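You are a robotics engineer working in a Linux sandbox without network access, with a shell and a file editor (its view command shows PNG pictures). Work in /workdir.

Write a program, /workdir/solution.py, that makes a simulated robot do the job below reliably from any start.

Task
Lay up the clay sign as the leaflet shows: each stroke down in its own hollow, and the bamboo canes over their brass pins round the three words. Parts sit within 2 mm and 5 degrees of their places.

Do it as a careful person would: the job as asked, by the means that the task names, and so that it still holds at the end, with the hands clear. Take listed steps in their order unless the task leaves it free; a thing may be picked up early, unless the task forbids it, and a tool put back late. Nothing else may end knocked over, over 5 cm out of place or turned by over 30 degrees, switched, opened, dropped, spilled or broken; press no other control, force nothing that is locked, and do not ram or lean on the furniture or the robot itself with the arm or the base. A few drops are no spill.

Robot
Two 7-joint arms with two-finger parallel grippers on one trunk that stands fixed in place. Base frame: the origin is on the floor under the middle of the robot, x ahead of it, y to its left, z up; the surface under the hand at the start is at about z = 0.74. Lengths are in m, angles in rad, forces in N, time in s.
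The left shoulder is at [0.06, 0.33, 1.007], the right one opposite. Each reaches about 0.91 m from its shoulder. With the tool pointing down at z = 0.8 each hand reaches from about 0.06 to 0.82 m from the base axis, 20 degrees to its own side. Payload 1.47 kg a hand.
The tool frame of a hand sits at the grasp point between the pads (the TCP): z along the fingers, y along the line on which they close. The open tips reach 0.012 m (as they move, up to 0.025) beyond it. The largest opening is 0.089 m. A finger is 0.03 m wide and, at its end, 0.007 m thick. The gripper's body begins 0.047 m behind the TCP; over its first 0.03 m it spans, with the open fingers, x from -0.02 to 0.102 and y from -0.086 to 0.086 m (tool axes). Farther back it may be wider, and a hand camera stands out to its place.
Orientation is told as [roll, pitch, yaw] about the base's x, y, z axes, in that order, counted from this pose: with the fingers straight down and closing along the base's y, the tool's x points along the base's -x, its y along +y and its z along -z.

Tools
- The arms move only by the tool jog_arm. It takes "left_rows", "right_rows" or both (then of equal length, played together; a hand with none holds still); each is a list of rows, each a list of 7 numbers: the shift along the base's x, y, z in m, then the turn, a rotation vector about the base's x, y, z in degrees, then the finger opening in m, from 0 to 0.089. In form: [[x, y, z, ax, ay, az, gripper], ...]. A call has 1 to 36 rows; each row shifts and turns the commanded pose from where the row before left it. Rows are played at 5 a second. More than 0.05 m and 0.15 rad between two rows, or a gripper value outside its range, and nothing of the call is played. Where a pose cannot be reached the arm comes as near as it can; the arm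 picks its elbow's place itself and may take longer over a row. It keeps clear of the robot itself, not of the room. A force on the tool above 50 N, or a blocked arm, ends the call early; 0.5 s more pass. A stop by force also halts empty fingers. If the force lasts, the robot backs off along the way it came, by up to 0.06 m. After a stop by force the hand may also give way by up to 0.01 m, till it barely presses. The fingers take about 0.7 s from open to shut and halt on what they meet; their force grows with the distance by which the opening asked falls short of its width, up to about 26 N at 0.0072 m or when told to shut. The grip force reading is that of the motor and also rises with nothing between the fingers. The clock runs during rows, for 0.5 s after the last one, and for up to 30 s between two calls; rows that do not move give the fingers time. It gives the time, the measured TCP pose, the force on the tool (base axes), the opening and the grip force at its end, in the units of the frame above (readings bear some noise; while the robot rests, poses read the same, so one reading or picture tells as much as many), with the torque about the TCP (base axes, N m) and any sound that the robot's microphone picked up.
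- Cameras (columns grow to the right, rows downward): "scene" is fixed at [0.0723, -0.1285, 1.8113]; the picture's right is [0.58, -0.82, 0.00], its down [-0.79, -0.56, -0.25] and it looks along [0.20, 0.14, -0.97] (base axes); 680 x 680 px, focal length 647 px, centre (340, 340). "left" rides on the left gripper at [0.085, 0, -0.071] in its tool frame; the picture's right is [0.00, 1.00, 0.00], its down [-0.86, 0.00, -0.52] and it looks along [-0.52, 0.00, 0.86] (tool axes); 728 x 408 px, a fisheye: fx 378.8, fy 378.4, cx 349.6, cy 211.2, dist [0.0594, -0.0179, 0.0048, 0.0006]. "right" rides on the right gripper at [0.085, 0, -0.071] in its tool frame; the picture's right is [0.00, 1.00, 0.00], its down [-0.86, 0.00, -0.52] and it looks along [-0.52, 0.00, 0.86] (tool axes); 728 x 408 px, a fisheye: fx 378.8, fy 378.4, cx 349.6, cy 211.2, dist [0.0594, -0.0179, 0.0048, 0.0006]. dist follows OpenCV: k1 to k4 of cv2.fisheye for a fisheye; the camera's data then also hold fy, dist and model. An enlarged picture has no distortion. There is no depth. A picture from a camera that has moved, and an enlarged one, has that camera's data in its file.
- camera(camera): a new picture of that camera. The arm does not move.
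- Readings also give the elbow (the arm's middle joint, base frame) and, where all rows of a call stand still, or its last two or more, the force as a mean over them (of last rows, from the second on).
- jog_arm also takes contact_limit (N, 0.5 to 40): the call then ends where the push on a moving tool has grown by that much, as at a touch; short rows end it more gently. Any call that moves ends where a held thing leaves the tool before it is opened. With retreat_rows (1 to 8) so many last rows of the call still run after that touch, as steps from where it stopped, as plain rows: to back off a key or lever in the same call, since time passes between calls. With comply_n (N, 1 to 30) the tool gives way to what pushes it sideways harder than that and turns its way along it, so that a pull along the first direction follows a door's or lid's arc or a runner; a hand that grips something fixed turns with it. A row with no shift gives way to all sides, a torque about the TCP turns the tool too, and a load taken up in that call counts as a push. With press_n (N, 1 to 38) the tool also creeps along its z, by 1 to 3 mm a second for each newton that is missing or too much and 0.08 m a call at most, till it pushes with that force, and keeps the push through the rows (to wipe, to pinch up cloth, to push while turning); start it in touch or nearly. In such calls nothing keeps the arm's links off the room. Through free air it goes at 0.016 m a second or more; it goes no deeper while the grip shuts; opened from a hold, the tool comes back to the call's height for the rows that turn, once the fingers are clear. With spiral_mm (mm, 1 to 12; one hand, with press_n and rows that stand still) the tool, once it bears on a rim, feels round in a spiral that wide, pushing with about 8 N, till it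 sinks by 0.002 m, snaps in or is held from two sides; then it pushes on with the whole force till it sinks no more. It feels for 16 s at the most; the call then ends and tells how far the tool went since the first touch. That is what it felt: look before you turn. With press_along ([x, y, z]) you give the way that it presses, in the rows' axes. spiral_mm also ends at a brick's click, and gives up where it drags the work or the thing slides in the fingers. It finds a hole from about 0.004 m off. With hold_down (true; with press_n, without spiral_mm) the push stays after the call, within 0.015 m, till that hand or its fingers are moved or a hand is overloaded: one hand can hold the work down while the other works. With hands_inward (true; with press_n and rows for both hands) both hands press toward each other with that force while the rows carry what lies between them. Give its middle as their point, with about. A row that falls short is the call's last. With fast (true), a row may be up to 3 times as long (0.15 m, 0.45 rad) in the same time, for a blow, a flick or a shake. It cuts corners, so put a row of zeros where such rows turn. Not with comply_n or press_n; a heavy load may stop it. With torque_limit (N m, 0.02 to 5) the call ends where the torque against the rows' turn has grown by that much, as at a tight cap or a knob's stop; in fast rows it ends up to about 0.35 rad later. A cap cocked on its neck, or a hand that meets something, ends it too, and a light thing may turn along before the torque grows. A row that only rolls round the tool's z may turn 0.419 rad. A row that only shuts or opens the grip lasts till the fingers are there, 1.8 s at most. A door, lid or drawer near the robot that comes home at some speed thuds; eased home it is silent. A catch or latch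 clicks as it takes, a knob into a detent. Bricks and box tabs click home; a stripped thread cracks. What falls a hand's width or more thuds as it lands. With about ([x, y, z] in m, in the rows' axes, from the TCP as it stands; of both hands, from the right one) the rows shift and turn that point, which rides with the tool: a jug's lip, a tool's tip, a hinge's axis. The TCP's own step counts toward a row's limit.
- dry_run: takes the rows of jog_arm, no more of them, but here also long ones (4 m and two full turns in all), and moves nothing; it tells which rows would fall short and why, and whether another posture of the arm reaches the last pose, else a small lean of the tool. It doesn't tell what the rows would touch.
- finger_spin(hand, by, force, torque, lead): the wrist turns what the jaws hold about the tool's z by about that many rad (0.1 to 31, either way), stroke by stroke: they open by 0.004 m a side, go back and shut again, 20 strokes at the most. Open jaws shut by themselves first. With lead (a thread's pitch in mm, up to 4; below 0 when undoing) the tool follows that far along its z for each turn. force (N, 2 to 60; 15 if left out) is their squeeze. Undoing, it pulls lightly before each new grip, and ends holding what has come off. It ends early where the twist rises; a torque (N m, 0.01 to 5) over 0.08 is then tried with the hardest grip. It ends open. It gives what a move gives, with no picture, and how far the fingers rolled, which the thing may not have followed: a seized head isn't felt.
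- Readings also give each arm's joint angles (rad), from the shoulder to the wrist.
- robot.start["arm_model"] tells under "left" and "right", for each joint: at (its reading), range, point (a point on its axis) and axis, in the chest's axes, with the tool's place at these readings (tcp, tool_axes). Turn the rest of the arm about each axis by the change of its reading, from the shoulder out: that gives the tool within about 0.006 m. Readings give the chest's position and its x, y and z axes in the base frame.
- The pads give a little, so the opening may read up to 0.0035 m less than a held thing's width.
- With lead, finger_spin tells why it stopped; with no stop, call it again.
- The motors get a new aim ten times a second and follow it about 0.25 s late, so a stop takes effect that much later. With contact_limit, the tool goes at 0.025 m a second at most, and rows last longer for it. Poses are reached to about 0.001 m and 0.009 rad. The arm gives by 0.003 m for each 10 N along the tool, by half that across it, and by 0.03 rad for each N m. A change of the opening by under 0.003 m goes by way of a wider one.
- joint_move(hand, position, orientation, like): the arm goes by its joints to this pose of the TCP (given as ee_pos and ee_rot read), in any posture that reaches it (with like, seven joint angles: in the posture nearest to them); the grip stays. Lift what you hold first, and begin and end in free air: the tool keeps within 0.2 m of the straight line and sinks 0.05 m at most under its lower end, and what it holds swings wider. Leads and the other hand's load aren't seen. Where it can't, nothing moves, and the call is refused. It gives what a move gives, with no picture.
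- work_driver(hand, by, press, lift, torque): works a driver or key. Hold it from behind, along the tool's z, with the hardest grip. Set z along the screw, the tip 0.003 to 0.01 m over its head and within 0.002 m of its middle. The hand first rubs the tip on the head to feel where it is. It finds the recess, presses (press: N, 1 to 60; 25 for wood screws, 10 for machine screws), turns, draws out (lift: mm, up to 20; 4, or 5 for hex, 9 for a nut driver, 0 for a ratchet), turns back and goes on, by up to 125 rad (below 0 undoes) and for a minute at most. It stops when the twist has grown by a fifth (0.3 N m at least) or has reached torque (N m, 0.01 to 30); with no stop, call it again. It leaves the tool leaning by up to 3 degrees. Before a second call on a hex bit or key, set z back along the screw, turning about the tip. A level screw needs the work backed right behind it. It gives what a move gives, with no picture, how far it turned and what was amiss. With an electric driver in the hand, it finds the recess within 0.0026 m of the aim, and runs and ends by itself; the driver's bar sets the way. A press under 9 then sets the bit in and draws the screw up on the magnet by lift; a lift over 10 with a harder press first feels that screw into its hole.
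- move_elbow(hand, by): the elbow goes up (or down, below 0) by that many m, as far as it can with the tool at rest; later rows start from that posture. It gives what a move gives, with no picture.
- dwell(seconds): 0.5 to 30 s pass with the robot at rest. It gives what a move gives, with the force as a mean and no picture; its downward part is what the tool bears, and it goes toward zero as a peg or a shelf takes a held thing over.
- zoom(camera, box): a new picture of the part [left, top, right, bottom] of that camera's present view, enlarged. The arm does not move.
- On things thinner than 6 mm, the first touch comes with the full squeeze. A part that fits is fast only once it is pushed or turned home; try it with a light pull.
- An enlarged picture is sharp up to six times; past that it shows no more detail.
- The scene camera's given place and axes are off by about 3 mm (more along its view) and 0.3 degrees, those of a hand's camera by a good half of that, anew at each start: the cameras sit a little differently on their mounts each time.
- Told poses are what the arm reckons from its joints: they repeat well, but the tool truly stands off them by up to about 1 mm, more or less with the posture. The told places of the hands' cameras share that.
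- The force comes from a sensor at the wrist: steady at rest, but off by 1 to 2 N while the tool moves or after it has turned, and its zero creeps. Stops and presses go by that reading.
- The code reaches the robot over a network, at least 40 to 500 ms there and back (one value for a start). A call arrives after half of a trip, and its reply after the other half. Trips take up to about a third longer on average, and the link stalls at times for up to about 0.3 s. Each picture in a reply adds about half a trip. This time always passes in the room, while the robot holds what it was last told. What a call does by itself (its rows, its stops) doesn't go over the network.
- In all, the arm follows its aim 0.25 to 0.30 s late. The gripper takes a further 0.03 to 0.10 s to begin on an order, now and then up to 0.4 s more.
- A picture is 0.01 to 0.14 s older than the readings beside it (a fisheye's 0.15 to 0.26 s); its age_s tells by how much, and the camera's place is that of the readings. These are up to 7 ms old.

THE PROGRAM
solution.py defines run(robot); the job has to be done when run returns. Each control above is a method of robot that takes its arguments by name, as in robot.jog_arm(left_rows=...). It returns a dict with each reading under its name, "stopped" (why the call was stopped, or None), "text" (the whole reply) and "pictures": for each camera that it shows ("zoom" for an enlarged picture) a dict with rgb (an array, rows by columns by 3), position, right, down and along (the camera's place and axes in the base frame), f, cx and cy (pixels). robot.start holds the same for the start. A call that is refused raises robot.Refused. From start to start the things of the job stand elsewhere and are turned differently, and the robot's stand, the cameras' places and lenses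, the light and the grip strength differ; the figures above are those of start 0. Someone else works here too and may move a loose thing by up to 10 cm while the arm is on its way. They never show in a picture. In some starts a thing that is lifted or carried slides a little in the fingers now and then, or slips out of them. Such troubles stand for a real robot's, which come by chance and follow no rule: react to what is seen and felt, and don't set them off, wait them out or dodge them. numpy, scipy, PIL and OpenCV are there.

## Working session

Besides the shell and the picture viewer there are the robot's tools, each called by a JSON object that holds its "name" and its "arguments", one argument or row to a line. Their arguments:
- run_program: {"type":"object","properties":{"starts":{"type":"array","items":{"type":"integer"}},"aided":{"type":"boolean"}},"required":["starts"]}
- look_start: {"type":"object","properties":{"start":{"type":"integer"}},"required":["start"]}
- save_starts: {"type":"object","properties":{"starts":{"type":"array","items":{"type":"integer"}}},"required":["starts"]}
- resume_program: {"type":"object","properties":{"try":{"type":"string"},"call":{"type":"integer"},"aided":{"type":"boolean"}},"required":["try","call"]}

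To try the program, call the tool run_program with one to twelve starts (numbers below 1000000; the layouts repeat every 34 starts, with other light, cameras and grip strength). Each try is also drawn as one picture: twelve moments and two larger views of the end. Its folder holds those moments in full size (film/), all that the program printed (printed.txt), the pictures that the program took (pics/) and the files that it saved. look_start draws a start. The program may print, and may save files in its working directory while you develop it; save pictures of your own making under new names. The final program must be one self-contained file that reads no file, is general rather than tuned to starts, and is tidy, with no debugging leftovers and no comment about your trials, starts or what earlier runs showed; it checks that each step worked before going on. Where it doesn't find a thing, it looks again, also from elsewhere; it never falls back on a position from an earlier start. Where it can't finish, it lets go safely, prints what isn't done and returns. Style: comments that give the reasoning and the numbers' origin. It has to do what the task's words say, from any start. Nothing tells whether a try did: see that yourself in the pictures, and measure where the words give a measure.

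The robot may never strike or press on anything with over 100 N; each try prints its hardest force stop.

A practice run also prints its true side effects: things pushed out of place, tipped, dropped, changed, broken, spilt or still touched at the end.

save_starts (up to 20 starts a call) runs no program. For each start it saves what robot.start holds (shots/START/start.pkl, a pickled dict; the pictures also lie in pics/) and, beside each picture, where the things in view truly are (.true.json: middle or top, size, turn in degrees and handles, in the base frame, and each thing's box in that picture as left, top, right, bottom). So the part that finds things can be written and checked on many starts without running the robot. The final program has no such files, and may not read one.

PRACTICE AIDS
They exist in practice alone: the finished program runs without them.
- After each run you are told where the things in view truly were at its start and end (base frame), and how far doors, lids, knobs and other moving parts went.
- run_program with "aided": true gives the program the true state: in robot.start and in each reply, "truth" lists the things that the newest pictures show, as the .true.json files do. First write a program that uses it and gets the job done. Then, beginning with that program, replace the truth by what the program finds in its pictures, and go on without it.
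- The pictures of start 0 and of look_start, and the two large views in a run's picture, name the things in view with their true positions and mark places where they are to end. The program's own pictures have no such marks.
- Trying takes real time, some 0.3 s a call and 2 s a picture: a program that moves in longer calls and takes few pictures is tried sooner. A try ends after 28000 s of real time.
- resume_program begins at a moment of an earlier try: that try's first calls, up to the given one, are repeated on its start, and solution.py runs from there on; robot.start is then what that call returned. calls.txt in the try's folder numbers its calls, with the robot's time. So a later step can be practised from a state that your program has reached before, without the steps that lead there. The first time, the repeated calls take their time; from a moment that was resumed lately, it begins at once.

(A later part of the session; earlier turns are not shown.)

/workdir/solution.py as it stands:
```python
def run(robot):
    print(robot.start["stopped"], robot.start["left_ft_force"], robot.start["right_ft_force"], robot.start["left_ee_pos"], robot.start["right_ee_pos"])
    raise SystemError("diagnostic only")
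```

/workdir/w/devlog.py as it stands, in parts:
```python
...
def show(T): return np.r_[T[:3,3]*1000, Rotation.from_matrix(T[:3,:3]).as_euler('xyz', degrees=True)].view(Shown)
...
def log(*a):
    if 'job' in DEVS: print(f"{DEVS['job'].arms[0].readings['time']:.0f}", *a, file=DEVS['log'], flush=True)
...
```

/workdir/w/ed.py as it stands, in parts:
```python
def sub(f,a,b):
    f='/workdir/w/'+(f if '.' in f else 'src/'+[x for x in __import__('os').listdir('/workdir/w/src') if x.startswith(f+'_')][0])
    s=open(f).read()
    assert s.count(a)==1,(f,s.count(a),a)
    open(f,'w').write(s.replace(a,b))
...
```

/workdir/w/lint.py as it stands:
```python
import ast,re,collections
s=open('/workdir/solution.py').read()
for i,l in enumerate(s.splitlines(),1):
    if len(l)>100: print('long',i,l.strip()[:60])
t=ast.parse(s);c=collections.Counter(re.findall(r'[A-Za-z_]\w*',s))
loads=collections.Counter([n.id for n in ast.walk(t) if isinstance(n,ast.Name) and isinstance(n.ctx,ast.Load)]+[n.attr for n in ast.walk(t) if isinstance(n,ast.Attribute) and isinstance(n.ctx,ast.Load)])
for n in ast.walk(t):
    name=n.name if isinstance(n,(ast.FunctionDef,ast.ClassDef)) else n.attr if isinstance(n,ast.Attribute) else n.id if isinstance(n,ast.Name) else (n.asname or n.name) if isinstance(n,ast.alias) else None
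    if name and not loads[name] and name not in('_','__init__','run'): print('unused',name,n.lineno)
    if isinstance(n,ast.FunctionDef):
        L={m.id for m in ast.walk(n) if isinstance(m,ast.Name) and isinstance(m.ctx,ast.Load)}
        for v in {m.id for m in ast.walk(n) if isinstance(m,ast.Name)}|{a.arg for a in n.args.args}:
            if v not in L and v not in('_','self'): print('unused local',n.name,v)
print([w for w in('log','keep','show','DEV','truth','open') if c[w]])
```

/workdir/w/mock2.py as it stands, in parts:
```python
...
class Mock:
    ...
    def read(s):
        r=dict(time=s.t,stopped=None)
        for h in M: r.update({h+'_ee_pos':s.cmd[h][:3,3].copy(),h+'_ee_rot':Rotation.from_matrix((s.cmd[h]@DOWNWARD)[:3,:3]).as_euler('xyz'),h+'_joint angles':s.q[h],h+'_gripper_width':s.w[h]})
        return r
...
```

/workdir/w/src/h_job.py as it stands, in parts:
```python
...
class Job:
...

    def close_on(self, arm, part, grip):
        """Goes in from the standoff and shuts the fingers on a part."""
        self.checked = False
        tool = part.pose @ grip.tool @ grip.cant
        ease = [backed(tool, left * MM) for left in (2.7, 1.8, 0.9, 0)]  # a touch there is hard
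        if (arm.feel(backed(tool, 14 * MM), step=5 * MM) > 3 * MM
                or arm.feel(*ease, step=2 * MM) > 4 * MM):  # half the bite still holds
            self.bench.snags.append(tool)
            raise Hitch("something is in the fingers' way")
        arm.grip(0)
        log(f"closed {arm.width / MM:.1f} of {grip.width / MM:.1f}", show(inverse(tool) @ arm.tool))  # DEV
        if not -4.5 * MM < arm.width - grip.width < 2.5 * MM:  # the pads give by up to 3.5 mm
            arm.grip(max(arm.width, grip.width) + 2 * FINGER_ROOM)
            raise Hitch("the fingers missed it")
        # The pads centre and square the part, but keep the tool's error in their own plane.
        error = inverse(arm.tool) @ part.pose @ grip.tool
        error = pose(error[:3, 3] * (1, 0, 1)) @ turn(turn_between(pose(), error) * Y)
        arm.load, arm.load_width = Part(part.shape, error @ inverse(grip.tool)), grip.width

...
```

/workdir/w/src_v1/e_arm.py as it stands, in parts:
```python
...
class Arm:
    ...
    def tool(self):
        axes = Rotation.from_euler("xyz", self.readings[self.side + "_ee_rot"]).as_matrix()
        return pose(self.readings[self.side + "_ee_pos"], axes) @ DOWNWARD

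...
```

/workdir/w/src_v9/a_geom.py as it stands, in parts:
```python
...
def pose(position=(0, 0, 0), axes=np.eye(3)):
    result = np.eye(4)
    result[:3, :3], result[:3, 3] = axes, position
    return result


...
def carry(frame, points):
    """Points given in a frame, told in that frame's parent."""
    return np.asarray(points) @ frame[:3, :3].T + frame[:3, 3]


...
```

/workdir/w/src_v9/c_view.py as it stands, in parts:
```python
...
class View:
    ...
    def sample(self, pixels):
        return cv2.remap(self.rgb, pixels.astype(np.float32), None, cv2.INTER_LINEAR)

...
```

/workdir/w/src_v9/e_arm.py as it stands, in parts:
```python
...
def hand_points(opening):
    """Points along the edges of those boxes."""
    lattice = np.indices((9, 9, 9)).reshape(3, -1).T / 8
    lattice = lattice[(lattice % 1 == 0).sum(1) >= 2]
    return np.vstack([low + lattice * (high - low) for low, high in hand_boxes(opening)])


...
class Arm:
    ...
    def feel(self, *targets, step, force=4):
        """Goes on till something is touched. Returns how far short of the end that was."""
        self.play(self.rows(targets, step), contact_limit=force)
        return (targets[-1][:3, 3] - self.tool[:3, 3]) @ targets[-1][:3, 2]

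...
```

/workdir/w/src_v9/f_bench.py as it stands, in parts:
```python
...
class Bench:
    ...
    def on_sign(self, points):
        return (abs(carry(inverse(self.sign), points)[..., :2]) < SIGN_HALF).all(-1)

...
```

{"name": "resume_program", "arguments": {
  "try": "030_start812840",
  "call": 92
}}

```text
start 812840: the program crashed; ended at 133 s after 0 calls; force stops 0; side effects: none; picture: runs/038_start812840/film.png
truly, at the start (base frame, m): three-square sign middle [0.525, 0.11, 0.756], turned -90.0 degrees; long straight green stroke middle [0.497, 0.518, 0.751], turned 58.0 degrees; angled green stroke middle [0.394, 0.372, 0.753], turned 75.0 degrees; short straight green stroke middle [0.55, 0.348, 0.753], turned -64.0 degrees; hooked blue stroke middle [0.316, -0.151, 0.753], turned 158.0 degrees; angled blue stroke middle [0.388, 0.521, 0.749], turned 111.0 degrees; short blue stroke middle [0.493, -0.129, 0.753], turned -7.0 degrees; curved blue stroke middle [0.575, 0.453, 0.753], turned -79.0 degrees; drop red stroke middle [0.314, -0.259, 0.753], turned 107.0 degrees; short red stroke middle [0.286, 0.478, 0.753], turned 85.0 degrees; long curved red stroke middle [0.58, -0.169, 0.753], turned -125.0 degrees; curved red stroke middle [0.399, -0.32, 0.747], turned 139.0 degrees; short bamboo cane middle [0.627, 0.408, 0.753], turned -5.0 degrees; short bamboo cane middle [0.41, 0.11, 0.753], turned -90.0 degrees; short bamboo cane middle [0.409, -0.101, 0.753], turned -91.0 degrees; short bamboo cane middle [0.456, -0.253, 0.753], turned 101.0 degrees
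truly, at the end (base frame, m): three-square sign middle [0.525, 0.11, 0.756], turned -90.0 degrees; long straight green stroke middle [0.496, 0.517, 0.751], turned 58.0 degrees; angled green stroke middle [0.513, 0.246, 0.763], turned -91.0 degrees; short straight green stroke middle [0.55, 0.348, 0.753], turned -63.0 degrees; hooked blue stroke middle [0.316, -0.151, 0.753], turned 158.0 degrees; angled blue stroke middle [0.388, 0.521, 0.749], turned 111.0 degrees; short blue stroke middle [0.493, -0.129, 0.753], turned -7.0 degrees; curved blue stroke middle [0.575, 0.453, 0.753], turned -79.0 degrees; drop red stroke middle [0.314, -0.259, 0.754], turned 107.0 degrees; short red stroke middle [0.286, 0.478, 0.753], turned 85.0 degrees; long curved red stroke middle [0.58, -0.169, 0.754], turned -125.0 degrees; curved red stroke middle [0.399, -0.32, 0.747], turned 139.0 degrees; short bamboo cane middle [0.627, 0.408, 0.753], turned -5.0 degrees; short bamboo cane middle [0.41, 0.11, 0.753], turned -90.0 degrees; short bamboo cane middle [0.409, -0.101, 0.753], turned -91.0 degrees; short bamboo cane middle [0.456, -0.253, 0.754], turned 101.0 degrees
None [0.0, 0.1, 0.0] [-1.1, 1.0, -2.2] [0.5194, 0.2005, 0.794] [0.3197, -0.4302, 0.9874]
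Traceback (most recent call last):
  File "solution.py", line 3, in run
    raise SystemError("diagnostic only")
SystemError: diagnostic only
```

{"name": "resume_program", "arguments": {
  "try": "030_start812840",
  "call": 97
}}

```text
start 812840: the program crashed; ended at 145 s after 0 calls; force stops 0; side effects: none; picture: runs/039_start812840/film.png
truly, at the start (base frame, m): three-square sign middle [0.525, 0.11, 0.756], turned -90.0 degrees; long straight green stroke middle [0.497, 0.518, 0.751], turned 58.0 degrees; angled green stroke middle [0.394, 0.372, 0.753], turned 75.0 degrees; short straight green stroke middle [0.55, 0.348, 0.753], turned -64.0 degrees; hooked blue stroke middle [0.316, -0.151, 0.753], turned 158.0 degrees; angled blue stroke middle [0.388, 0.521, 0.749], turned 111.0 degrees; short blue stroke middle [0.493, -0.129, 0.753], turned -7.0 degrees; curved blue stroke middle [0.575, 0.453, 0.753], turned -79.0 degrees; drop red stroke middle [0.314, -0.259, 0.753], turned 107.0 degrees; short red stroke middle [0.286, 0.478, 0.753], turned 85.0 degrees; long curved red stroke middle [0.58, -0.169, 0.753], turned -125.0 degrees; curved red stroke middle [0.399, -0.32, 0.747], turned 139.0 degrees; short bamboo cane middle [0.627, 0.408, 0.753], turned -5.0 degrees; short bamboo cane middle [0.41, 0.11, 0.753], turned -90.0 degrees; short bamboo cane middle [0.409, -0.101, 0.753], turned -91.0 degrees; short bamboo cane middle [0.456, -0.253, 0.753], turned 101.0 degrees
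truly, at the end (base frame, m): three-square sign middle [0.525, 0.11, 0.756], turned -90.0 degrees; long straight green stroke middle [0.496, 0.517, 0.751], turned 58.0 degrees; angled green stroke middle [0.513, 0.246, 0.763], turned -91.0 degrees; short straight green stroke middle [0.55, 0.348, 0.753], turned -63.0 degrees; hooked blue stroke middle [0.316, -0.151, 0.753], turned 158.0 degrees; angled blue stroke middle [0.388, 0.521, 0.749], turned 111.0 degrees; short blue stroke middle [0.493, -0.129, 0.753], turned -7.0 degrees; curved blue stroke middle [0.575, 0.453, 0.753], turned -79.0 degrees; drop red stroke middle [0.314, -0.259, 0.754], turned 107.0 degrees; short red stroke middle [0.286, 0.478, 0.753], turned 85.0 degrees; long curved red stroke middle [0.58, -0.169, 0.754], turned -125.0 degrees; curved red stroke middle [0.399, -0.32, 0.747], turned 139.0 degrees; short bamboo cane middle [0.627, 0.408, 0.753], turned -5.0 degrees; short bamboo cane middle [0.41, 0.11, 0.753], turned -90.0 degrees; short bamboo cane middle [0.409, -0.101, 0.753], turned -91.0 degrees; short bamboo cane middle [0.456, -0.253, 0.754], turned 101.0 degrees
None [0.4, 0.1, 0.7] [-1.8, 0.4, -2.5] [0.4173, 0.6151, 0.8225] [0.3195, -0.4303, 0.9876]
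Traceback (most recent call last):
  File "solution.py", line 3, in run
    raise SystemError("diagnostic only")
SystemError: diagnostic only
```

{"name": "resume_program", "arguments": {
  "try": "030_start812840",
  "call": 98
}}

```text
start 812840: the program crashed; ended at 146 s after 0 calls; force stops 0; side effects: none; picture: runs/040_start812840/film.png
truly, at the start (base frame, m): three-square sign middle [0.525, 0.11, 0.756], turned -90.0 degrees; long straight green stroke middle [0.497, 0.518, 0.751], turned 58.0 degrees; angled green stroke middle [0.394, 0.372, 0.753], turned 75.0 degrees; short straight green stroke middle [0.55, 0.348, 0.753], turned -64.0 degrees; hooked blue stroke middle [0.316, -0.151, 0.753], turned 158.0 degrees; angled blue stroke middle [0.388, 0.521, 0.749], turned 111.0 degrees; short blue stroke middle [0.493, -0.129, 0.753], turned -7.0 degrees; curved blue stroke middle [0.575, 0.453, 0.753], turned -79.0 degrees; drop red stroke middle [0.314, -0.259, 0.753], turned 107.0 degrees; short red stroke middle [0.286, 0.478, 0.753], turned 85.0 degrees; long curved red stroke middle [0.58, -0.169, 0.753], turned -125.0 degrees; curved red stroke middle [0.399, -0.32, 0.747], turned 139.0 degrees; short bamboo cane middle [0.627, 0.408, 0.753], turned -5.0 degrees; short bamboo cane middle [0.41, 0.11, 0.753], turned -90.0 degrees; short bamboo cane middle [0.409, -0.101, 0.753], turned -91.0 degrees; short bamboo cane middle [0.456, -0.253, 0.753], turned 101.0 degrees
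truly, at the end (base frame, m): three-square sign middle [0.525, 0.11, 0.756], turned -90.0 degrees; long straight green stroke middle [0.496, 0.517, 0.751], turned 58.0 degrees; angled green stroke middle [0.513, 0.246, 0.763], turned -91.0 degrees; short straight green stroke middle [0.55, 0.348, 0.753], turned -63.0 degrees; hooked blue stroke middle [0.316, -0.151, 0.753], turned 158.0 degrees; angled blue stroke middle [0.388, 0.521, 0.749], turned 111.0 degrees; short blue stroke middle [0.493, -0.129, 0.753], turned -7.0 degrees; curved blue stroke middle [0.575, 0.453, 0.753], turned -79.0 degrees; drop red stroke middle [0.314, -0.259, 0.754], turned 107.0 degrees; short red stroke middle [0.286, 0.478, 0.753], turned 85.0 degrees; long curved red stroke middle [0.58, -0.169, 0.754], turned -125.0 degrees; curved red stroke middle [0.399, -0.32, 0.747], turned 139.0 degrees; short bamboo cane middle [0.627, 0.408, 0.753], turned -5.0 degrees; short bamboo cane middle [0.41, 0.11, 0.753], turned -90.0 degrees; short bamboo cane middle [0.409, -0.101, 0.753], turned -91.0 degrees; short bamboo cane middle [0.456, -0.253, 0.754], turned 101.0 degrees
None [0.4, 0.1, 0.4] [-1.8, 0.6, -2.8] [0.4174, 0.6151, 0.8224] [0.3196, -0.4302, 0.9874]
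Traceback (most recent call last):
  File "solution.py", line 3, in run
    raise SystemError("diagnostic only")
SystemError: diagnostic only
```

```bash
cd /workdir/w; ls src; cat build.py; cat src/*dev* 2>/dev/null | head -120
```

```text
a_geom.py
b_model.py
c_view.py
d_find.py
e_arm.py
f_bench.py
g_plan.py
h_job.py
import sys,glob
# build.py final | build.py [only-expression]
parts=[open(f).read().strip('\n') for f in sorted(glob.glob('/workdir/w/src/*.py'))]
s='\n\n\n'.join(parts)+'\n'
if sys.argv[1:]==['final']: s=''.join(l for l in s.splitlines(True) if not l.rstrip().endswith('# DEV'))
else: s+=open('/workdir/w/devlog.py').read()+'ONLY = '+('lambda job: '+sys.argv[1] if sys.argv[1:] else 'None')+'\n'
compile(s,'solution.py','exec');open('/workdir/solution.py','w').write(s);print(len(s.splitlines()),'lines')
```

```bash
cd /workdir/w; grep -n -v "^ *[(\[-]\|^ *[0-9]" src/b_model.py | sed -n 1,175p | cut -d: -f2- | cut -c1-110
```

```text
# ---------------------------------------------------------------------------
# The kit. Its sizes were measured in enlarged hand-camera pictures, scaled by
# the arm's own travel. The sign's frame has its origin in the middle, on the
# floor of the hollows, with x along the words and y up the characters.
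# ---------------------------------------------------------------------------

SIGN_HALF = np.array([203, 77]) * MM
SIGN_BASE = 8 * MM     # thickness of the dark plate under the tiles
TILE_HALF = 56 * MM
TILE_PITCH = 126 * MM
TILE_TOP = 5 * MM      # also the depth of the hollows
PIN_TOP = 11.5 * MM
HOLE_RADIUS = 2 * MM   # for pins of radius 1.5 mm
PART_HEIGHT = 14 * MM
STROKE_PLAY = 0.7 * MM  # between a stroke and its hollow, on each side
STROKE_CORNER, STROKE_EDGE = 2.1 * MM, 1.5 * MM  # radii of upright and of level edges
CANE_RADIUS = 6 * MM   # a cane is 12 mm wide, flat below and half round above
RIM_SPACING = 4 * MM   # between the points by which the sign is measured
SHARP = 0.03 * MM      # how well a crisp edge is known
ASKEW = 3.5 * DEG      # the task's 5 degrees less what a picture may misjudge
COLOURS = ("green", "blue", "red", "bamboo")

# Corners of each hollow in mm from its tile's middle: anticlockwise, down one
# flank and back up the other. The order within a word leaves the fingers room.
HOLLOWS = {
    "angled green": [(-38.65, 13.65), (-39.16, -37.25), (24.68, -36.72), (24.67, -25.44),
    "long green": [(-6.13, 41.65), (-6.13, -21.71), (6.18, -21.75), (6.16, 41.65)],
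    "short green": [(28.89, 13.55), (28.87, -37.69), (41.17, -37.69), (41.2, 13.48)],
    "angled blue": [(-41.41, 9.92), (-24.67, 9.6), (-28.96, -3.99), (-43.61, -22.28),
    "hooked blue": [(-4.51, 43.64), (-5.05, -28.87), (-14.5, -28.47), (-16.64, -35.3),
    "curved blue": [(9.79, 0.49), (19.97, -17.94), (39.55, -32.75), (47.68, -19.88),
    "short blue": [(16.97, 9.01), (40.35, 25.11), (30.76, 35.79), (12.26, 14.22)],
    "long red": [(-7.49, 43.77), (-8.04, 8.3), (-18.44, -14.46), (-41.31, -36.03),
    "curved red": [(5.76, -7.46), (16.02, -27.12), (37.47, -42.79), (45.52, -29.83),
    "short red": [(20.33, 2.25), (46.84, 27.76), (35.96, 37.0), (14.99, 6.83)],
    "drop red": [(-37.86, 17.9), (-33.82, -0.64), (-19.68, 5.53), (-30.6, 21.11)],
}


def rectangle(half, middle=(0, 0)):
    return np.array([(-1, -1), (1, -1), (1, 1), (-1, 1)]) * half + middle


def prism(plan, low, high):
    return Convex(np.vstack([at_height(plan, low), at_height(plan, high)]))


def hollow_outline(name):
    tile = COLOURS.index(name.split()[-1]) - 1
    return np.array(HOLLOWS[name]) * MM + (tile * TILE_PITCH, 0)


def sign_rims():
    """Points on the upper edges of the tiles, normals that point off the white, and tangents."""
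    found = [along_outline(outline, RIM_SPACING, margin=2 * MM)
             for outline in SQUARES + [hollow_outline(name)[::-1] for name in HOLLOWS]]
    points, normals = (np.vstack(part) for part in zip(*found))
    return at_height(points, TILE_TOP), at_height(normals, 0), np.cross(Z, at_height(normals, 0))


class Shape:
    """A solid made of convex pieces; its shells are coarser and 1.5 mm larger."""

    def __init__(self, name, colour, pieces, plans):
        self.name, self.colour = name, colour
        self.pieces = [Convex(piece) for piece in pieces]
        self.shells = [prism(plan, -8 * MM, 8 * MM) for plan in plans]
        self.points = np.vstack([piece.points for piece in self.pieces])
        self.radius = length(self.points).max()
        self.droop = self.radius * 5 * DEG  # allowed for in case it swivels in the fingers
        self.leeway = 1.8 * MM + self.radius * 0.2 * DEG  # the task's 2 mm; lenses err in angle
        self.spacing = np.clip(length(np.ptp(self.points, axis=0)) / 60, 0.4 * MM, 1.2 * MM)

    def outline(self, eye):
        found = []
        for piece in self.pieces:
            points, normals = piece.outline(eye, self.spacing)
            for other in self.pieces:
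                if other is not piece:
                    free = np.isinf(other.entry(eye, points + 0.1 * MM * normals))
                    points, normals = points[free], normals[free]
            found.append((points, normals))
        return [np.vstack(part) for part in zip(*found)]

    def apart(self, first, second):
        """The distance and the angle between two poses, look-alike turns apart."""
        return (length(first[:3, 3] - second[:3, 3]),
                min(length(turn_between(first @ twin, second)) for twin in self.twins))


class Stroke(Shape):
    """A clay stroke. Its frame is at its centre of mass and, in place, parallel to the sign's.

    skin: points on its surface; rests: its directions that can point down when
    it lies; normals: those of the faces that a finger could lie against;
    chord: from end to end; twins: turns that leave it looking the same;
    homes: its place on the sign; entry: height of its foot when it starts to go in;
    marks: the points by which its seat is judged; blur: how vague its edges look.
    """

    flank = PART_HEIGHT - 2 * STROKE_EDGE  # height of the flat of its sides
    entry = TILE_TOP
    blur = SHARP
    bare = TILE_TOP + 0.5 * MM  # left free under the fingertips, so that it can go right in

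    def __init__(self, name):
        outline = inset(hollow_outline(name), STROKE_PLAY)
        moments = cv2.moments(np.float32(outline / MM))
        middle = np.array([moments["m10"], moments["m01"]]) / moments["m00"] * MM
        core = at_height(inset(outline - middle, STROKE_CORNER), 0)
        round_about = np.array([(np.cos(a), np.sin(a)) for a in np.arange(16) * np.pi / 8])
        bead = np.vstack([
            at_height(round_about * (STROKE_CORNER - STROKE_EDGE * (1 - np.cos(a))),
                      side * (PART_HEIGHT / 2 - STROKE_EDGE * (1 - np.sin(a))))
            for a in np.linspace(0, np.pi / 2, 5) for side in (-1, 1)])
        limbs = [[i, i + 1, -i - 2, -i - 1] for i in range(len(core) // 2 - 1)]
        super().__init__(name + " stroke", name.split()[-1],
        rim, _ = along_outline(outline - middle, 1.2 * MM, margin=1.2 * MM)
        self.skin = np.vstack([at_height(rim, z * MM) for z in np.linspace(-7, 7, 8)])
        spine = (core + core[::-1])[:len(core) // 2] / 2
        self.chord = unit(spine[-1] - spine[0])
        hull = outline[ConvexHull(outline).vertices]
        broad = length(np.roll(hull, -1, 0) - hull) > 0.5 * self.radius
        self.rests = [-Z, Z, *at_height(edge_normals(hull)[broad], 0)]
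        self.normals = [Z]
        for normal in at_height(np.vstack([edge_normals(outline), edge_normals(hull)]), 0):
            if abs(np.array(self.normals) @ normal).max() < np.cos(1.5 * DEG):
                self.normals.append(normal)
        self.twins = [pose()]
        if len(limbs) == 1:  # mirror symmetric, and alike above and below
            self.twins.append(turn(np.pi * self.chord))
            if abs(length(core[0] - core[3]) - length(core[1] - core[2])) < 0.5 * MM:
                self.twins += [turn(np.pi * Z) @ twin for twin in self.twins]
        self.homes, self.marks = [pose((*middle, PART_HEIGHT / 2))], self.skin


class Cane(Shape):
    """A bamboo cane along x, with the same attributes as a stroke, and rings and holes."""

    flank = 7.2 * MM
    entry = PIN_TOP
    blur = 0.08 * MM
    bare = 3.5 * MM  # the pads must reach the flat of its sides; it slides down the last 1.5 mm

    def __init__(self, name, half, hole, rings, homes):
        arc = np.array([(np.cos(a), np.sin(a)) for a in np.linspace(0, np.pi, 25)])
        axis = np.array([0, PART_HEIGHT / 2 - CANE_RADIUS])
        foot = np.array([(-6, -6.2), (-5.2, -7), (5.2, -7), (6, -6.2)]) * MM  # chamfered
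        section = np.vstack([CANE_RADIUS * arc + axis, foot])

        def at_stations(points, stations):
            return np.vstack([np.c_[np.full(len(points), x), points] for x in stations])

        super().__init__(name, "bamboo", [at_stations(section, (-half, half))],
        skin = np.vstack([section[:25:4], foot, np.array([(-6, -1.5), (-6, -4), (6, -1.5), (6, -4),
        self.skin = at_stations(skin, np.linspace(-half, half, int(half / (1.5 * MM))))
        flanks = np.array([(y, z) for y in (-6, 6) for z in (-1, -3, -5)]) * MM
        self.rings = at_stations(np.vstack([section[:25:2], flanks]), rings)
        self.ring_normals = at_stations(np.vstack([arc[::2], unit(flanks * (1, 0))]), 0 * rings)
        radial = np.tile(at_height(np.vstack([arc[:-1:3], -arc[:-1:3]]), 0), (2, 1))
        self.marks = np.array([-hole * X, hole * X])
        rims = HOLE_RADIUS * radial + np.repeat(self.marks, 16, axis=0)
        rims[:, 2] = axis[1] + np.sqrt(CANE_RADIUS ** 2 - rims[:, 1] ** 2)
        self.holes = rims, -radial, np.cross(Z, radial)
        self.chord, self.normals, self.rests = X, [Y, Z], [-Z, Y, -Y]
        self.twins = [pose(), turn(np.pi * Z)]
        self.homes = [pose((x, y, PART_HEIGHT / 2)) @ turn(yaw * Z) for x, y, yaw in homes]


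SQUARES = [rectangle(TILE_HALF, (tile * TILE_PITCH, 0)) for tile in (-1, 0, 1)]
RIMS = sign_rims()
TILES = prism(rectangle((TILE_PITCH + TILE_HALF, TILE_HALF)), -5 * MM, TILE_TOP + 1 * MM)
STROKES = [Stroke(name) for name in HOLLOWS]
SHORT_CANE = Cane("short cane", 56 * MM, 36 * MM, np.array([-18, 18]) * MM,
```

```bash
cd /workdir/w; cat devlog.py | cut -c1-200; tail -32 ../runs/029_start902458/solution.py | cut -c1-160; cat ed.py; tail -3 ../runs/030_start719085/calls.txt; sed -n 395,401p ../runs/030_start719085/calls.txt
```

```text
import pickle, time, warnings
warnings.filterwarnings('ignore', 'Gimbal')
class Enough(Exception): pass
np.set_printoptions(suppress=True, linewidth=250, precision=1, legacy='1.25')
DEVS = dict(n=0, kept=[], truth=[], worst=0.9)
class Shown(np.ndarray):
    def __str__(s): return '[' + ' '.join(f'{v:.1f}'.replace('-0.0', '0').removesuffix('.0') for v in s) + ']'
def show(T): return np.r_[T[:3,3]*1000, Rotation.from_matrix(T[:3,:3]).as_euler('xyz', degrees=True)].view(Shown)
def moved(arm, frame):
    new = inverse(arm.tool) @ frame
    return np.r_[(new - arm.load.pose)[:3, 3] / MM, turn_between(arm.load.pose, new) / DEG].view(Shown)
def log(*a):
    if 'job' in DEVS: print(f"{DEVS['job'].arms[0].readings['time']:.0f}", *a, file=DEVS['log'], flush=True)
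def picture_number(): return f"#{DEVS['n']}"
def SKIP(goal):
    if ONLY is None: return False
    if 'only' not in DEVS: DEVS['only'] = ONLY(DEVS['job'])
    return not any(o in goal.shape.name for o in DEVS['only'])
def log_posture(arm):
    q = np.array(arm.readings[arm.side + '_joint angles'])
    if max(abs(q[2]), abs(q[4])) > DEVS['worst'] + 0.3 or abs(q[6]) > 2.95:
        DEVS['worst'] = max(abs(q[2]), abs(q[4]), DEVS['worst']); log('posture', arm.side, q.view(Shown), show(arm.tool @ DOWNWARD), f'spin {arm.spin(arm.tool) / DEG:.0f}')
def begin(robot, job):
    import builtins
    DEVS['job'] = job; DEVS['t'] = time.time(); DEVS['log'] = open('log.txt', 'w'); DEVS['track'] = []
    def pr(*a, **k):
        if k: return builtins.print(*a, **k)
        log('!!!', *a)
        if 'looking again' not in str(a[0]): builtins.print(*[str(x)[:130] for x in a])
        DEVS['hitches'] = DEVS.get('hitches', 0) + 1
        if DEVS['hitches'] == 14: raise Enough
    globals()['print'] = pr
    class R:
        Refused = robot.Refused
        def __getattr__(s, k):
            f = getattr(robot, k)
            def g(**kw):
                r = f(**kw)
                if k in ('camera', 'zoom'):
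                    DEVS['n'] += 1
                    if r.get('truth'): DEVS['truth'] = r['truth']
                DEVS['track'].append((k, kw, {a: b for a, b in r.items() if a not in ('pictures', 'truth')}))
                if 'sound' in r['text'] or 'thud' in r['text']: log('SOUND', [l for l in r['text'].split('\n') if 'sound' in l or 'thud' in l])
                return r
            return g
    for arm in job.arms: arm.robot = R()
    old = Arm.view
    def view(self, picture):
        v = old(self, picture); v.meta = ({k: picture[k] for k in picture if k != 'rgb'}, v.pose, self.wood, self.tool, self.width, DEVS['n']); return v
    Arm.view = view
def log_part(tag, part, quiet=False):
    P = carry(part.pose, part.shape.points); lo, hi = part.shape.points.min(0), part.shape.points.max(0); c = carry(part.pose, (lo + hi) / 2)
    T = [t for t in DEVS['truth'] if part.shape.colour in t['name']]
    err = ''
    if T:
        t = min(T, key=lambda t: length(t['centre'] - c)); e = (c - t['centre']) / MM
        if length(e) < 30: err = f"err {e.view(Shown)} tilt {t['tilt']}"
    if not quiet or not part.upright: log(tag, part.shape.name if quiet else '', show(part.pose), err, picture_number())
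def true_offset(part):
    lo, hi = part.shape.points.min(0), part.shape.points.max(0); c = carry(part.pose, (lo + hi) / 2)
    T = [t for t in DEVS['truth'] if part.shape.colour in t['name']]
    if T:
        t = min(T, key=lambda t: length(t['centre'] - c))
        if length(t['centre'] - c) < 0.03: return t, t['centre'] - c
    return None, None
def true_slide(arm):
    t, e = true_offset(Part(arm.load.shape, arm.tool @ arm.load.pose))
    return f"true {(e @ arm.tool[:3, :3] / MM).view(Shown)} tilt {t['tilt']}" if t else ''
def keep(tag, part, views, **more):
    job = DEVS.get('job')
    if job: DEVS['kept'].append(dict(tag=tag, shape=part and part.shape.name, pose=part and part.pose, views=[(v.meta, [(s.pose, s.solid.points, s.depth) for s in v.screens]) for v in views], sign=job
        parts=[(p.shape.name, p.pose) for p in job.bench.parts()], hands=[(a.tool, a.width) for a in job.arms], time=job.arms[0].readings['time'], truth=DEVS['truth'], **more))
def finish():
    pickle.dump(DEVS['kept'], open('kept.pkl', 'wb')); pickle.dump(DEVS['track'], open('track.pkl', 'wb'))
    DEVS['hitches'] = 99; print('real', round(time.time() - DEVS['t']), 'cpu', round(time.process_time()), 'pictures', DEVS['n'])
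    if T:
        t = min(T, key=lambda t: length(t['centre'] - c))
        if length(t['centre'] - c) < 0.03: return t, t['centre'] - c
    return None, None
def true_slide(arm):
    t, e = true_offset(Part(arm.load.shape, arm.tool @ arm.load.pose))
    return f"true {(e @ arm.tool[:3, :3] / MM).view(Shown)} tilt {t['tilt']}" if t else ''
def keep(tag, part, views, **more):
    job = DEVS.get('job')
    if job: DEVS['kept'].append(dict(tag=tag, shape=part and part.shape.name, pose=part and part.pose, views=[(v.meta, [(s.pose, s.solid.points, s.depth) for s 
        parts=[(p.shape.name, p.pose) for p in job.bench.parts()], hands=[(a.tool, a.width) for a in job.arms], time=job.arms[0].readings['time'], truth=DEVS['t
def finish():
    pickle.dump(DEVS['kept'], open('kept.pkl', 'wb')); pickle.dump(DEVS['track'], open('track.pkl', 'wb'))
    DEVS['hitches'] = 99; print('real', round(time.time() - DEVS['t']), 'cpu', round(time.process_time()), 'pictures', DEVS['n'])
ONLY = None


_run, _init = run, Bench.__init__
def init(self):
    _init(self); self.laid = list(self.goals)
Bench.__init__ = init
def run(robot):
    start = dict(robot.start)
    start.setdefault("arm_model", ARM)
    start["pictures"] = {s: robot.camera(camera=s)["pictures"][s] for s in ("left", "right")}
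    class R:
        def __getattr__(s, k): return start if k == "start" else getattr(robot, k)
    _run(R())
ARM = {'left': {'at': [1.01508, -0.67771, -0.56147, 2.15758, -0.34086, 1.58162, -2.58588], 'range': [[-3.05433, 3.05433], [-2.02458, 2.05949], [-3.05433, 3.0543
_keep = keep
def keep(*a, **k):
    if DEVS['job'].bench.sign is not None: _keep(*a, **k)
def sub(f,a,b):
    f='/workdir/w/'+(f if '.' in f else 'src/'+[x for x in __import__('os').listdir('/workdir/w/src') if x.startswith(f+'_')][0])
    s=open(f).read()
    assert s.count(a)==1,(f,s.count(a),a)
    open(f,'w').write(s.replace(a,b))
def between(f,a,z,b):
    """replace from a up to (not including) z"""
    f='/workdir/w/'+(f if '.' in f else 'src/'+[x for x in __import__('os').listdir('/workdir/w/src') if x.startswith(f+'_')][0])
    s=open(f).read()
    assert s.count(a)==1,(f,s.count(a),a)
    i=s.index(a);j=s.index(z,i+1) if z else len(s)
    open(f,'w').write(s[:i]+b+s[j:])
1161 2264.1 s camera
1162 2264.6 s zoom
1163 2269.2 s jog_arm
395 681.1 s move_elbow
396 682.3 s jog_arm
397 682.5 s camera
398 686.5 s jog_arm
399 686.7 s camera
400 687.3 s zoom
401 691.9 s jog_arm
```

```bash
cd /workdir/w; export OMP_NUM_THREADS=1 OPENBLAS_NUM_THREADS=1; python - <<'E'
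from ed import *
sub('h','''    def close_on(self, arm, part, grip):''','''    def rake(self, arm):
        """If a finger has landed on the sign's edge, skims it outward; tells whether it did.

        A part that lies against that edge stands 4 mm or more above it, so it is
        drawn along, far enough for a finger to fit behind it.
        """
        hand = hand_points(arm.opening + FINGER_ROOM)
        points = carry(arm.tool, hand)
        landed = hand[self.bench.on_sign(points) & (points[:, 2] < self.bench.sign[2, 3] + 3 * MM)]
        if len(landed):
            away = -np.sign(landed[:, 1].mean()) * arm.tool[:3, 1] * (1, 1, 0)
            arm.feel(*[pose((out * away + Z) * MM) @ arm.tool for out in (0, 2, 24, 21)],
                     step=3 * MM, force=8)
            log("raked", show(arm.tool))  # DEV
        return len(landed) > 0

    def close_on(self, arm, part, grip):''')
sub('h','''            self.bench.snags.append(tool)
''','''            if not self.rake(arm):
                self.bench.snags.append(tool)
''')
s=open('../runs/029_start902458/solution.py').read()
open('shim.txt','w').write(s[s.index('_run, _init = run'):].replace('list(self.goals)','LAID'))
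open('shim.py','w').write('''import sys
open('/workdir/solution.py','a').write('\\n\\n'+open('/workdir/w/shim.txt').read().replace('LAID',sys.argv[1]))
''')
E
python build.py; python shim.py "self.goals[:-1]"
```

```text
2213 lines
```

{"name": "resume_program", "arguments": {
  "try": "030_start719085",
  "call": 400
}}

```text
start 719085: the program ran to its end; ended at 948 s after 152 calls; force stops 0; side effects: none; picture: runs/041_start719085/film.png
truly, at the start (base frame, m): three-square sign middle [0.475, 0.11, 0.756], turned -90.0 degrees; long straight green stroke middle [0.551, 0.5, 0.753], turned -102.0 degrees; angled green stroke middle [0.628, 0.416, 0.747], turned 35.0 degrees; short straight green stroke middle [0.478, 0.399, 0.753], turned -93.0 degrees; hooked blue stroke middle [0.459, -0.272, 0.753], turned -20.0 degrees; angled blue stroke middle [0.264, 0.467, 0.753], turned 82.0 degrees; short blue stroke middle [0.301, -0.123, 0.753], turned 160.0 degrees; curved blue stroke middle [0.412, 0.491, 0.753], turned -80.0 degrees; drop red stroke middle [0.236, -0.277, 0.753], turned 174.0 degrees; short red stroke middle [0.416, 0.371, 0.753], turned 161.0 degrees; long curved red stroke middle [0.53, -0.169, 0.753], turned -125.0 degrees; curved red stroke middle [0.356, 0.019, 0.753], turned 100.0 degrees; short bamboo cane middle [0.36, 0.255, 0.753], turned -90.0 degrees; short bamboo cane middle [0.36, 0.11, 0.753], turned -90.0 degrees; short bamboo cane middle [0.356, -0.128, 0.753], turned -88.0 degrees; short bamboo cane middle [0.294, -0.208, 0.753], turned -90.0 degrees
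truly, at the end (base frame, m): three-square sign middle [0.476, 0.109, 0.756], turned -90.0 degrees; long straight green stroke middle [0.486, 0.236, 0.76], turned -90.0 degrees; angled green stroke middle [0.464, 0.242, 0.76], turned -90.0 degrees; short straight green stroke middle [0.464, 0.201, 0.76], turned -90.0 degrees; hooked blue stroke middle [0.475, 0.115, 0.761], turned -90.0 degrees; angled blue stroke middle [0.474, 0.135, 0.761], turned -90.0 degrees; short blue stroke middle [0.498, 0.084, 0.761], turned -91.0 degrees; curved blue stroke middle [0.462, 0.08, 0.761], turned -89.0 degrees; drop red stroke middle [0.486, 0.012, 0.761], turned -90.0 degrees; short red stroke middle [0.496, -0.048, 0.761], turned -90.0 degrees; long curved red stroke middle [0.478, 0.002, 0.761], turned -90.0 degrees; curved red stroke middle [0.454, -0.042, 0.761], turned -90.0 degrees; short bamboo cane middle [0.476, 0.299, 0.76], turned -180.0 degrees; short bamboo cane middle [0.476, 0.173, 0.76], turned 0.0 degrees; short bamboo cane middle [0.476, 0.046, 0.761], turned 0.0 degrees; short bamboo cane middle [0.477, -0.079, 0.761], turned 0.0 degrees
The right camera keeps its told place: its fingers can't be made out.
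real 296 cpu 39 pictures 56
The sign is laid up.
```

```bash
cd /workdir/w; cut -c1-170 ../runs/041_start719085/log.txt | grep -v "in place?"
```

```text
692 mount left [0.2 -0.4 0.3 0 0 0] 0.30
694 mount left [-1.6 0.3 -2.7 0 0 0] 1.00
696 mount left [-1.6 0.3 -2.7 0 0 0] 1.00
698 straightened left [ 0.6 -0.3  0.   1.9  0.   1.5 -0.7]
702 mount right [-6.3 1.4 8.9 0 0 0] 0.72
704 mount right [-6.4 1.4 6 0 0 0] 0.70
707 mount right [-6.4 1.4 6.7 0 0 0] 0.72
709 mount right [-6.4 1.4 6.7 0 0 0] 0.67
711 mount right [-6.4 1.4 6.6 0 0 0] 0.72
713 mount right [-6.5 1.4 6.7 0 0 0] 0.67
713 !!! The right camera keeps its told place: its fingers can't be made out.
715 straightened right [-0.4 -0.7  0.   2.6  0.   1.3  1.3]
719 sign [475.6 108.4 755.4 0 0 -89.9]
722 leaflet [ 121.  -191.4  231.9]
728 lacks [] #15
731 ===== angled green stroke try 0
738 neighbour long green stroke 1.00/103 [-1 -0.1 -2.8]
738 inspect 0.95 free 2.7/0.4 flat 2.1 by 3  [452.4 252.4 759.5 0 0 -89.6]  #19
738 accepted
738 ===== long green stroke try 0
743 inspect 0.85 free 5.7/4.7 flat 5.4 by 0  [483.7 235.8 759.6 0 0 -89.7]  #22
743 accepted
743 ===== long red stroke try 0
749 neighbour curved red stroke 0.79/81 [0.2 -0.4 -2.2]
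749 neighbour short red stroke 1.00/58 [-0.9 -0.2 -3.1]
749 inspect 0.96 free 1.7/0.3 flat 1.7 by 2  [477 -6.3 760 0 0 -89.4]  #25
749 accepted
749 ===== curved red stroke try 0
755 neighbour short red stroke 0.88/66 [0 0 0]
755 neighbour short cane 0.80/82 [0.2 -0.2 -2.1]
755 inspect 0.89 free 3.3/0.4 flat 3.3 by 1  [449.9 -42.1 759.8 0 0 -89.9]  #28
755 accepted
755 ===== short red stroke try 0
767 neighbour short cane 0.91/148 [2.8 -0.3 1.9]
767 inspect 0.97 free 1.0/6.3 flat 1.3 by 1  [494.8 -46.3 759.3 0 0 -90.2]  #31
767 plan right w12.2 c1.06 spin248 [-0.1 -2.4 23.2 0 0 -124.8]
776 closed 12.2 of 12.2 [-0.4 -0.2 -0.7 -0.3 0.1 0]
779 sight s0.90/107 p0.98/61 1.5 1.0 moved [0.6 -0.7 0 0 0 -0.8]  #33
784 tap  short -1.1 [0.3 -0.1 1.1 0.1 0 0.3]
798 ===== short cane try 0
806 inspect 0.92 free 3.3/3.2 flat 3.8 by 3  [475.9 -78 760.1 0 0 0]  #38
806 accepted
806 ===== long cane try 0
823 elbow right 0.5 -> 0.5
825 inspect 0.84 ROLLED 13.6 free 5.4/1.1 flat 5.6 by 2  [386.5 110.8 752.9 90 0 -89.9]  #41
825 plan right w14.0 c0.23 spin143 [0 20.7 0 -90 0 0]
834 elbow right 0.6 -> 0.6
836 inspect 0.84 free 4.6/1.1 flat 4.8 by 1  [387.1 110.8 753.3 90 0 -89.9]  #43
836 plan right w14.0 c0.23 spin143 [0 20.7 0 -90 0 0]
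849 raked [367 111 779.2 179.8 -0.1 90.1]
849 !!! long cane: something is in the fingers' way; looking again
858 lacks ['long cane'] #44
862 lacks [] #46
862 ===== long cane try 1
875 inspect 0.92 ROLLED 10.1 free 2.9/1.4 flat 3.1 by 2  [367.4 110.9 752.5 -90 0 90]  #48
875 plan right w14.0 c0.32 spin144 [-17.2 -20.7 0 -90 0 -180]
883 elbow right 0.5 -> 0.5
885 inspect 0.92 free 2.5/2.6 flat 2.6 by 0  [367.5 110.7 752.8 -90 0 90.1]  #50
885 plan right w14.0 c0.32 spin144 [-17.2 -20.7 0 -90 0 -180]
895 closed 14.0 of 14.0 [0.6 0.2 0.3 0 0.1 0.3]
897 meeting [420 0 884.2 -45 20.5 0.1] [17.2 0 21.2 0 0 -180] 163.3484759201643 197.0412986042668
908 inspect 0.83 free 4.8/48.1 flat 0.0 by 2  [418.4 1.1 883.8 -44.4 20.9 0]  #52
914 closed 12.2 of 12.0 [-0.3 0.3 -0.2 0.4 -0.2 0]
926 sight s0.98/281 p0.82/187 4.8 3.1 moved [0.4 -0.2 0 0 0 0]  #53
932 tap  short 0.9 [0.2 -0.7 -0.9 0.2 -0.2 0]
948 !!! real 296 cpu 39 pictures 56
948 !!! The sign is laid up.
```

```bash
cd /workdir/w; export OMP_NUM_THREADS=1 OPENBLAS_NUM_THREADS=1; grep -n "SKIP" src/*.py | cut -c1-140; python build.py; cat >> ../solution.py <<'E'
_bring = Job.bring
def bring(self, goal):
    if len(self.bench.laid) >= 7: raise Enough
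    _bring(self, goal)
Job.bring = bring
E
```

```text
src/h_job.py:499:    missing = [goal.shape.name for goal in job.bench.goals if goal not in job.bench.laid and not SKIP(goal)]  # DEV
2213 lines
```

{"name": "run_program", "arguments": {
  "starts": [812840]
}}

```text
start 812840: the program ran to its end; ended at 280 s after 173 calls; force stops 0; side effects: none; picture: runs/042_start812840/film.png
truly, at the start (base frame, m): three-square sign middle [0.525, 0.11, 0.756], turned -90.0 degrees; long straight green stroke middle [0.497, 0.518, 0.751], turned 58.0 degrees; angled green stroke middle [0.394, 0.372, 0.753], turned 75.0 degrees; short straight green stroke middle [0.55, 0.348, 0.753], turned -64.0 degrees; hooked blue stroke middle [0.316, -0.151, 0.753], turned 158.0 degrees; angled blue stroke middle [0.388, 0.521, 0.749], turned 111.0 degrees; short blue stroke middle [0.493, -0.129, 0.753], turned -7.0 degrees; curved blue stroke middle [0.575, 0.453, 0.753], turned -79.0 degrees; drop red stroke middle [0.314, -0.259, 0.753], turned 107.0 degrees; short red stroke middle [0.286, 0.478, 0.753], turned 85.0 degrees; long curved red stroke middle [0.58, -0.169, 0.753], turned -125.0 degrees; curved red stroke middle [0.399, -0.32, 0.747], turned 139.0 degrees; short bamboo cane middle [0.627, 0.408, 0.753], turned -5.0 degrees; short bamboo cane middle [0.41, 0.11, 0.753], turned -90.0 degrees; short bamboo cane middle [0.409, -0.101, 0.753], turned -91.0 degrees; short bamboo cane middle [0.456, -0.253, 0.753], turned 101.0 degrees
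truly, at the end (base frame, m): three-square sign middle [0.525, 0.11, 0.756], turned -90.0 degrees; long straight green stroke middle [0.536, 0.235, 0.76], turned 90.0 degrees; angled green stroke middle [0.513, 0.242, 0.76], turned -90.0 degrees; short straight green stroke middle [0.513, 0.2, 0.76], turned -90.0 degrees; hooked blue stroke middle [0.525, 0.114, 0.76], turned -90.0 degrees; angled blue stroke middle [0.524, 0.135, 0.76], turned -90.0 degrees; short blue stroke middle [0.547, 0.083, 0.76], turned -90.0 degrees; curved blue stroke middle [0.511, 0.081, 0.76], turned -90.0 degrees; drop red stroke middle [0.315, -0.257, 0.754], turned 106.0 degrees; short red stroke middle [0.286, 0.478, 0.753], turned 85.0 degrees; long curved red stroke middle [0.582, -0.166, 0.754], turned -123.0 degrees; curved red stroke middle [0.399, -0.32, 0.747], turned 139.0 degrees; short bamboo cane middle [0.627, 0.408, 0.753], turned -6.0 degrees; short bamboo cane middle [0.41, 0.11, 0.753], turned -90.0 degrees; short bamboo cane middle [0.409, -0.1, 0.753], turned -91.0 degrees; short bamboo cane middle [0.457, -0.252, 0.754], turned 101.0 degrees
real 379 cpu 21 pictures 58
Not in place: long red stroke, curved red stroke, short red stroke, drop red stroke, short cane, short cane, short cane, short can
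```

```bash
cd /workdir/runs; grep -l "held thing left" 02[1-5]*/printed.txt 030*/printed.txt 02[1-5]*/log.txt 2>/dev/null; grep -h "STOPPED" 0[12]*/log.txt | cut -d' ' -f4- | sed 's/row [0-9]*//' | cut -c1-130 | sort | uniq -c | sort -rn | head
```

```text
025_start342819/printed.txt
030_start407571/printed.txt
030_start452288/printed.txt
030_start538169/printed.txt
030_start812840/printed.txt
      5 stopped in  (right hand): the force on the tool passed its limit at 50 N (the readings are from after the stop); the commanded pos
      1 stopped in  (left hand): the held thing left the tool; the commanded pose is now the measured one
      1 stopped in  (left hand): the arm was blocked (arm near the robot's body); the commanded pose is now the measured one
```

{"name": "resume_program", "arguments": {
  "try": "034_start812840",
  "call": 76
}}

```text
start 812840: the program crashed; ended at 110 s after 0 calls; force stops 0; side effects: none; picture: runs/043_start812840/film.png
truly, at the start (base frame, m): three-square sign middle [0.525, 0.11, 0.756], turned -90.0 degrees; long straight green stroke middle [0.497, 0.518, 0.751], turned 58.0 degrees; angled green stroke middle [0.394, 0.372, 0.753], turned 75.0 degrees; short straight green stroke middle [0.55, 0.348, 0.753], turned -64.0 degrees; hooked blue stroke middle [0.316, -0.151, 0.753], turned 158.0 degrees; angled blue stroke middle [0.388, 0.521, 0.749], turned 111.0 degrees; short blue stroke middle [0.493, -0.129, 0.753], turned -7.0 degrees; curved blue stroke middle [0.575, 0.453, 0.753], turned -79.0 degrees; drop red stroke middle [0.314, -0.259, 0.753], turned 107.0 degrees; short red stroke middle [0.286, 0.478, 0.753], turned 85.0 degrees; long curved red stroke middle [0.58,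 -0.169, 0.753], turned -125.0 degrees; curved red stroke middle [0.399, -0.32, 0.747], turned 139.0 degrees; short bamboo cane middle [0.627, 0.408, 0.753], turned -5.0 degrees; short bamboo cane middle [0.41, 0.11, 0.753], turned -90.0 degrees; short bamboo cane middle [0.409, -0.101, 0.753], turned -91.0 degrees; short bamboo cane middle [0.456, -0.253, 0.753], turned 101.0 degrees
truly, at the end (base frame, m): three-square sign middle [0.525, 0.11, 0.756], turned -90.0 degrees; long straight green stroke middle [0.496, 0.517, 0.751], turned 58.0 degrees; angled green stroke middle [0.513, 0.246, 0.763], turned -91.0 degrees; short straight green stroke middle [0.55, 0.348, 0.753], turned -64.0 degrees; hooked blue stroke middle [0.316, -0.151, 0.753], turned 158.0 degrees; angled blue stroke middle [0.388, 0.521, 0.749], turned 111.0 degrees; short blue stroke middle [0.493, -0.129, 0.753], turned -7.0 degrees; curved blue stroke middle [0.575, 0.453, 0.753], turned -79.0 degrees; drop red stroke middle [0.314, -0.259, 0.753], turned 107.0 degrees; short red stroke middle [0.286, 0.478, 0.753], turned 85.0 degrees; long curved red stroke middle [0.58, -0.169, 0.753], turned -125.0 degrees; curved red stroke middle [0.399, -0.32, 0.747], turned 139.0 degrees; short bamboo cane middle [0.627, 0.408, 0.753], turned -5.0 degrees; short bamboo cane middle [0.41, 0.11, 0.753], turned -90.0 degrees; short bamboo cane middle [0.409, -0.101, 0.753], turned -91.0 degrees; short bamboo cane middle [0.456, -0.253, 0.753], turned 101.0 degrees
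Traceback (most recent call last):
  File "solution.py", line 2124, in run
    job = Job(robot)
  File "solution.py", line 1649, in __init__
    self.arms = [Arm(robot, side, readings) for side in ("left", "right")]
                 ~~~^^^^^^^^^^^^^^^^^^^^^^^
  File "solution.py", line 847, in __init__
    picture = readings["pictures"][side]
              ~~~~~~~~~~~~~~~~~~~~^^^^^^
KeyError: 'left'
```

```bash
cd /workdir/w; export OMP_NUM_THREADS=1 OPENBLAS_NUM_THREADS=1; python build.py final; python lint.py; cp ../solution.py solution_v10.py; rm -rf src_v10; cp -r src src_v10; python -c "
import random; print(random.Random(2512).sample(range(50000,999999),12))"; python fin.py 030
```

```text
2091 lines
['log', 'keep', 'show']
[806006, 828345, 174425, 434292, 554030, 710053, 726179, 343461, 85397, 281413, 729190, 170724]
```

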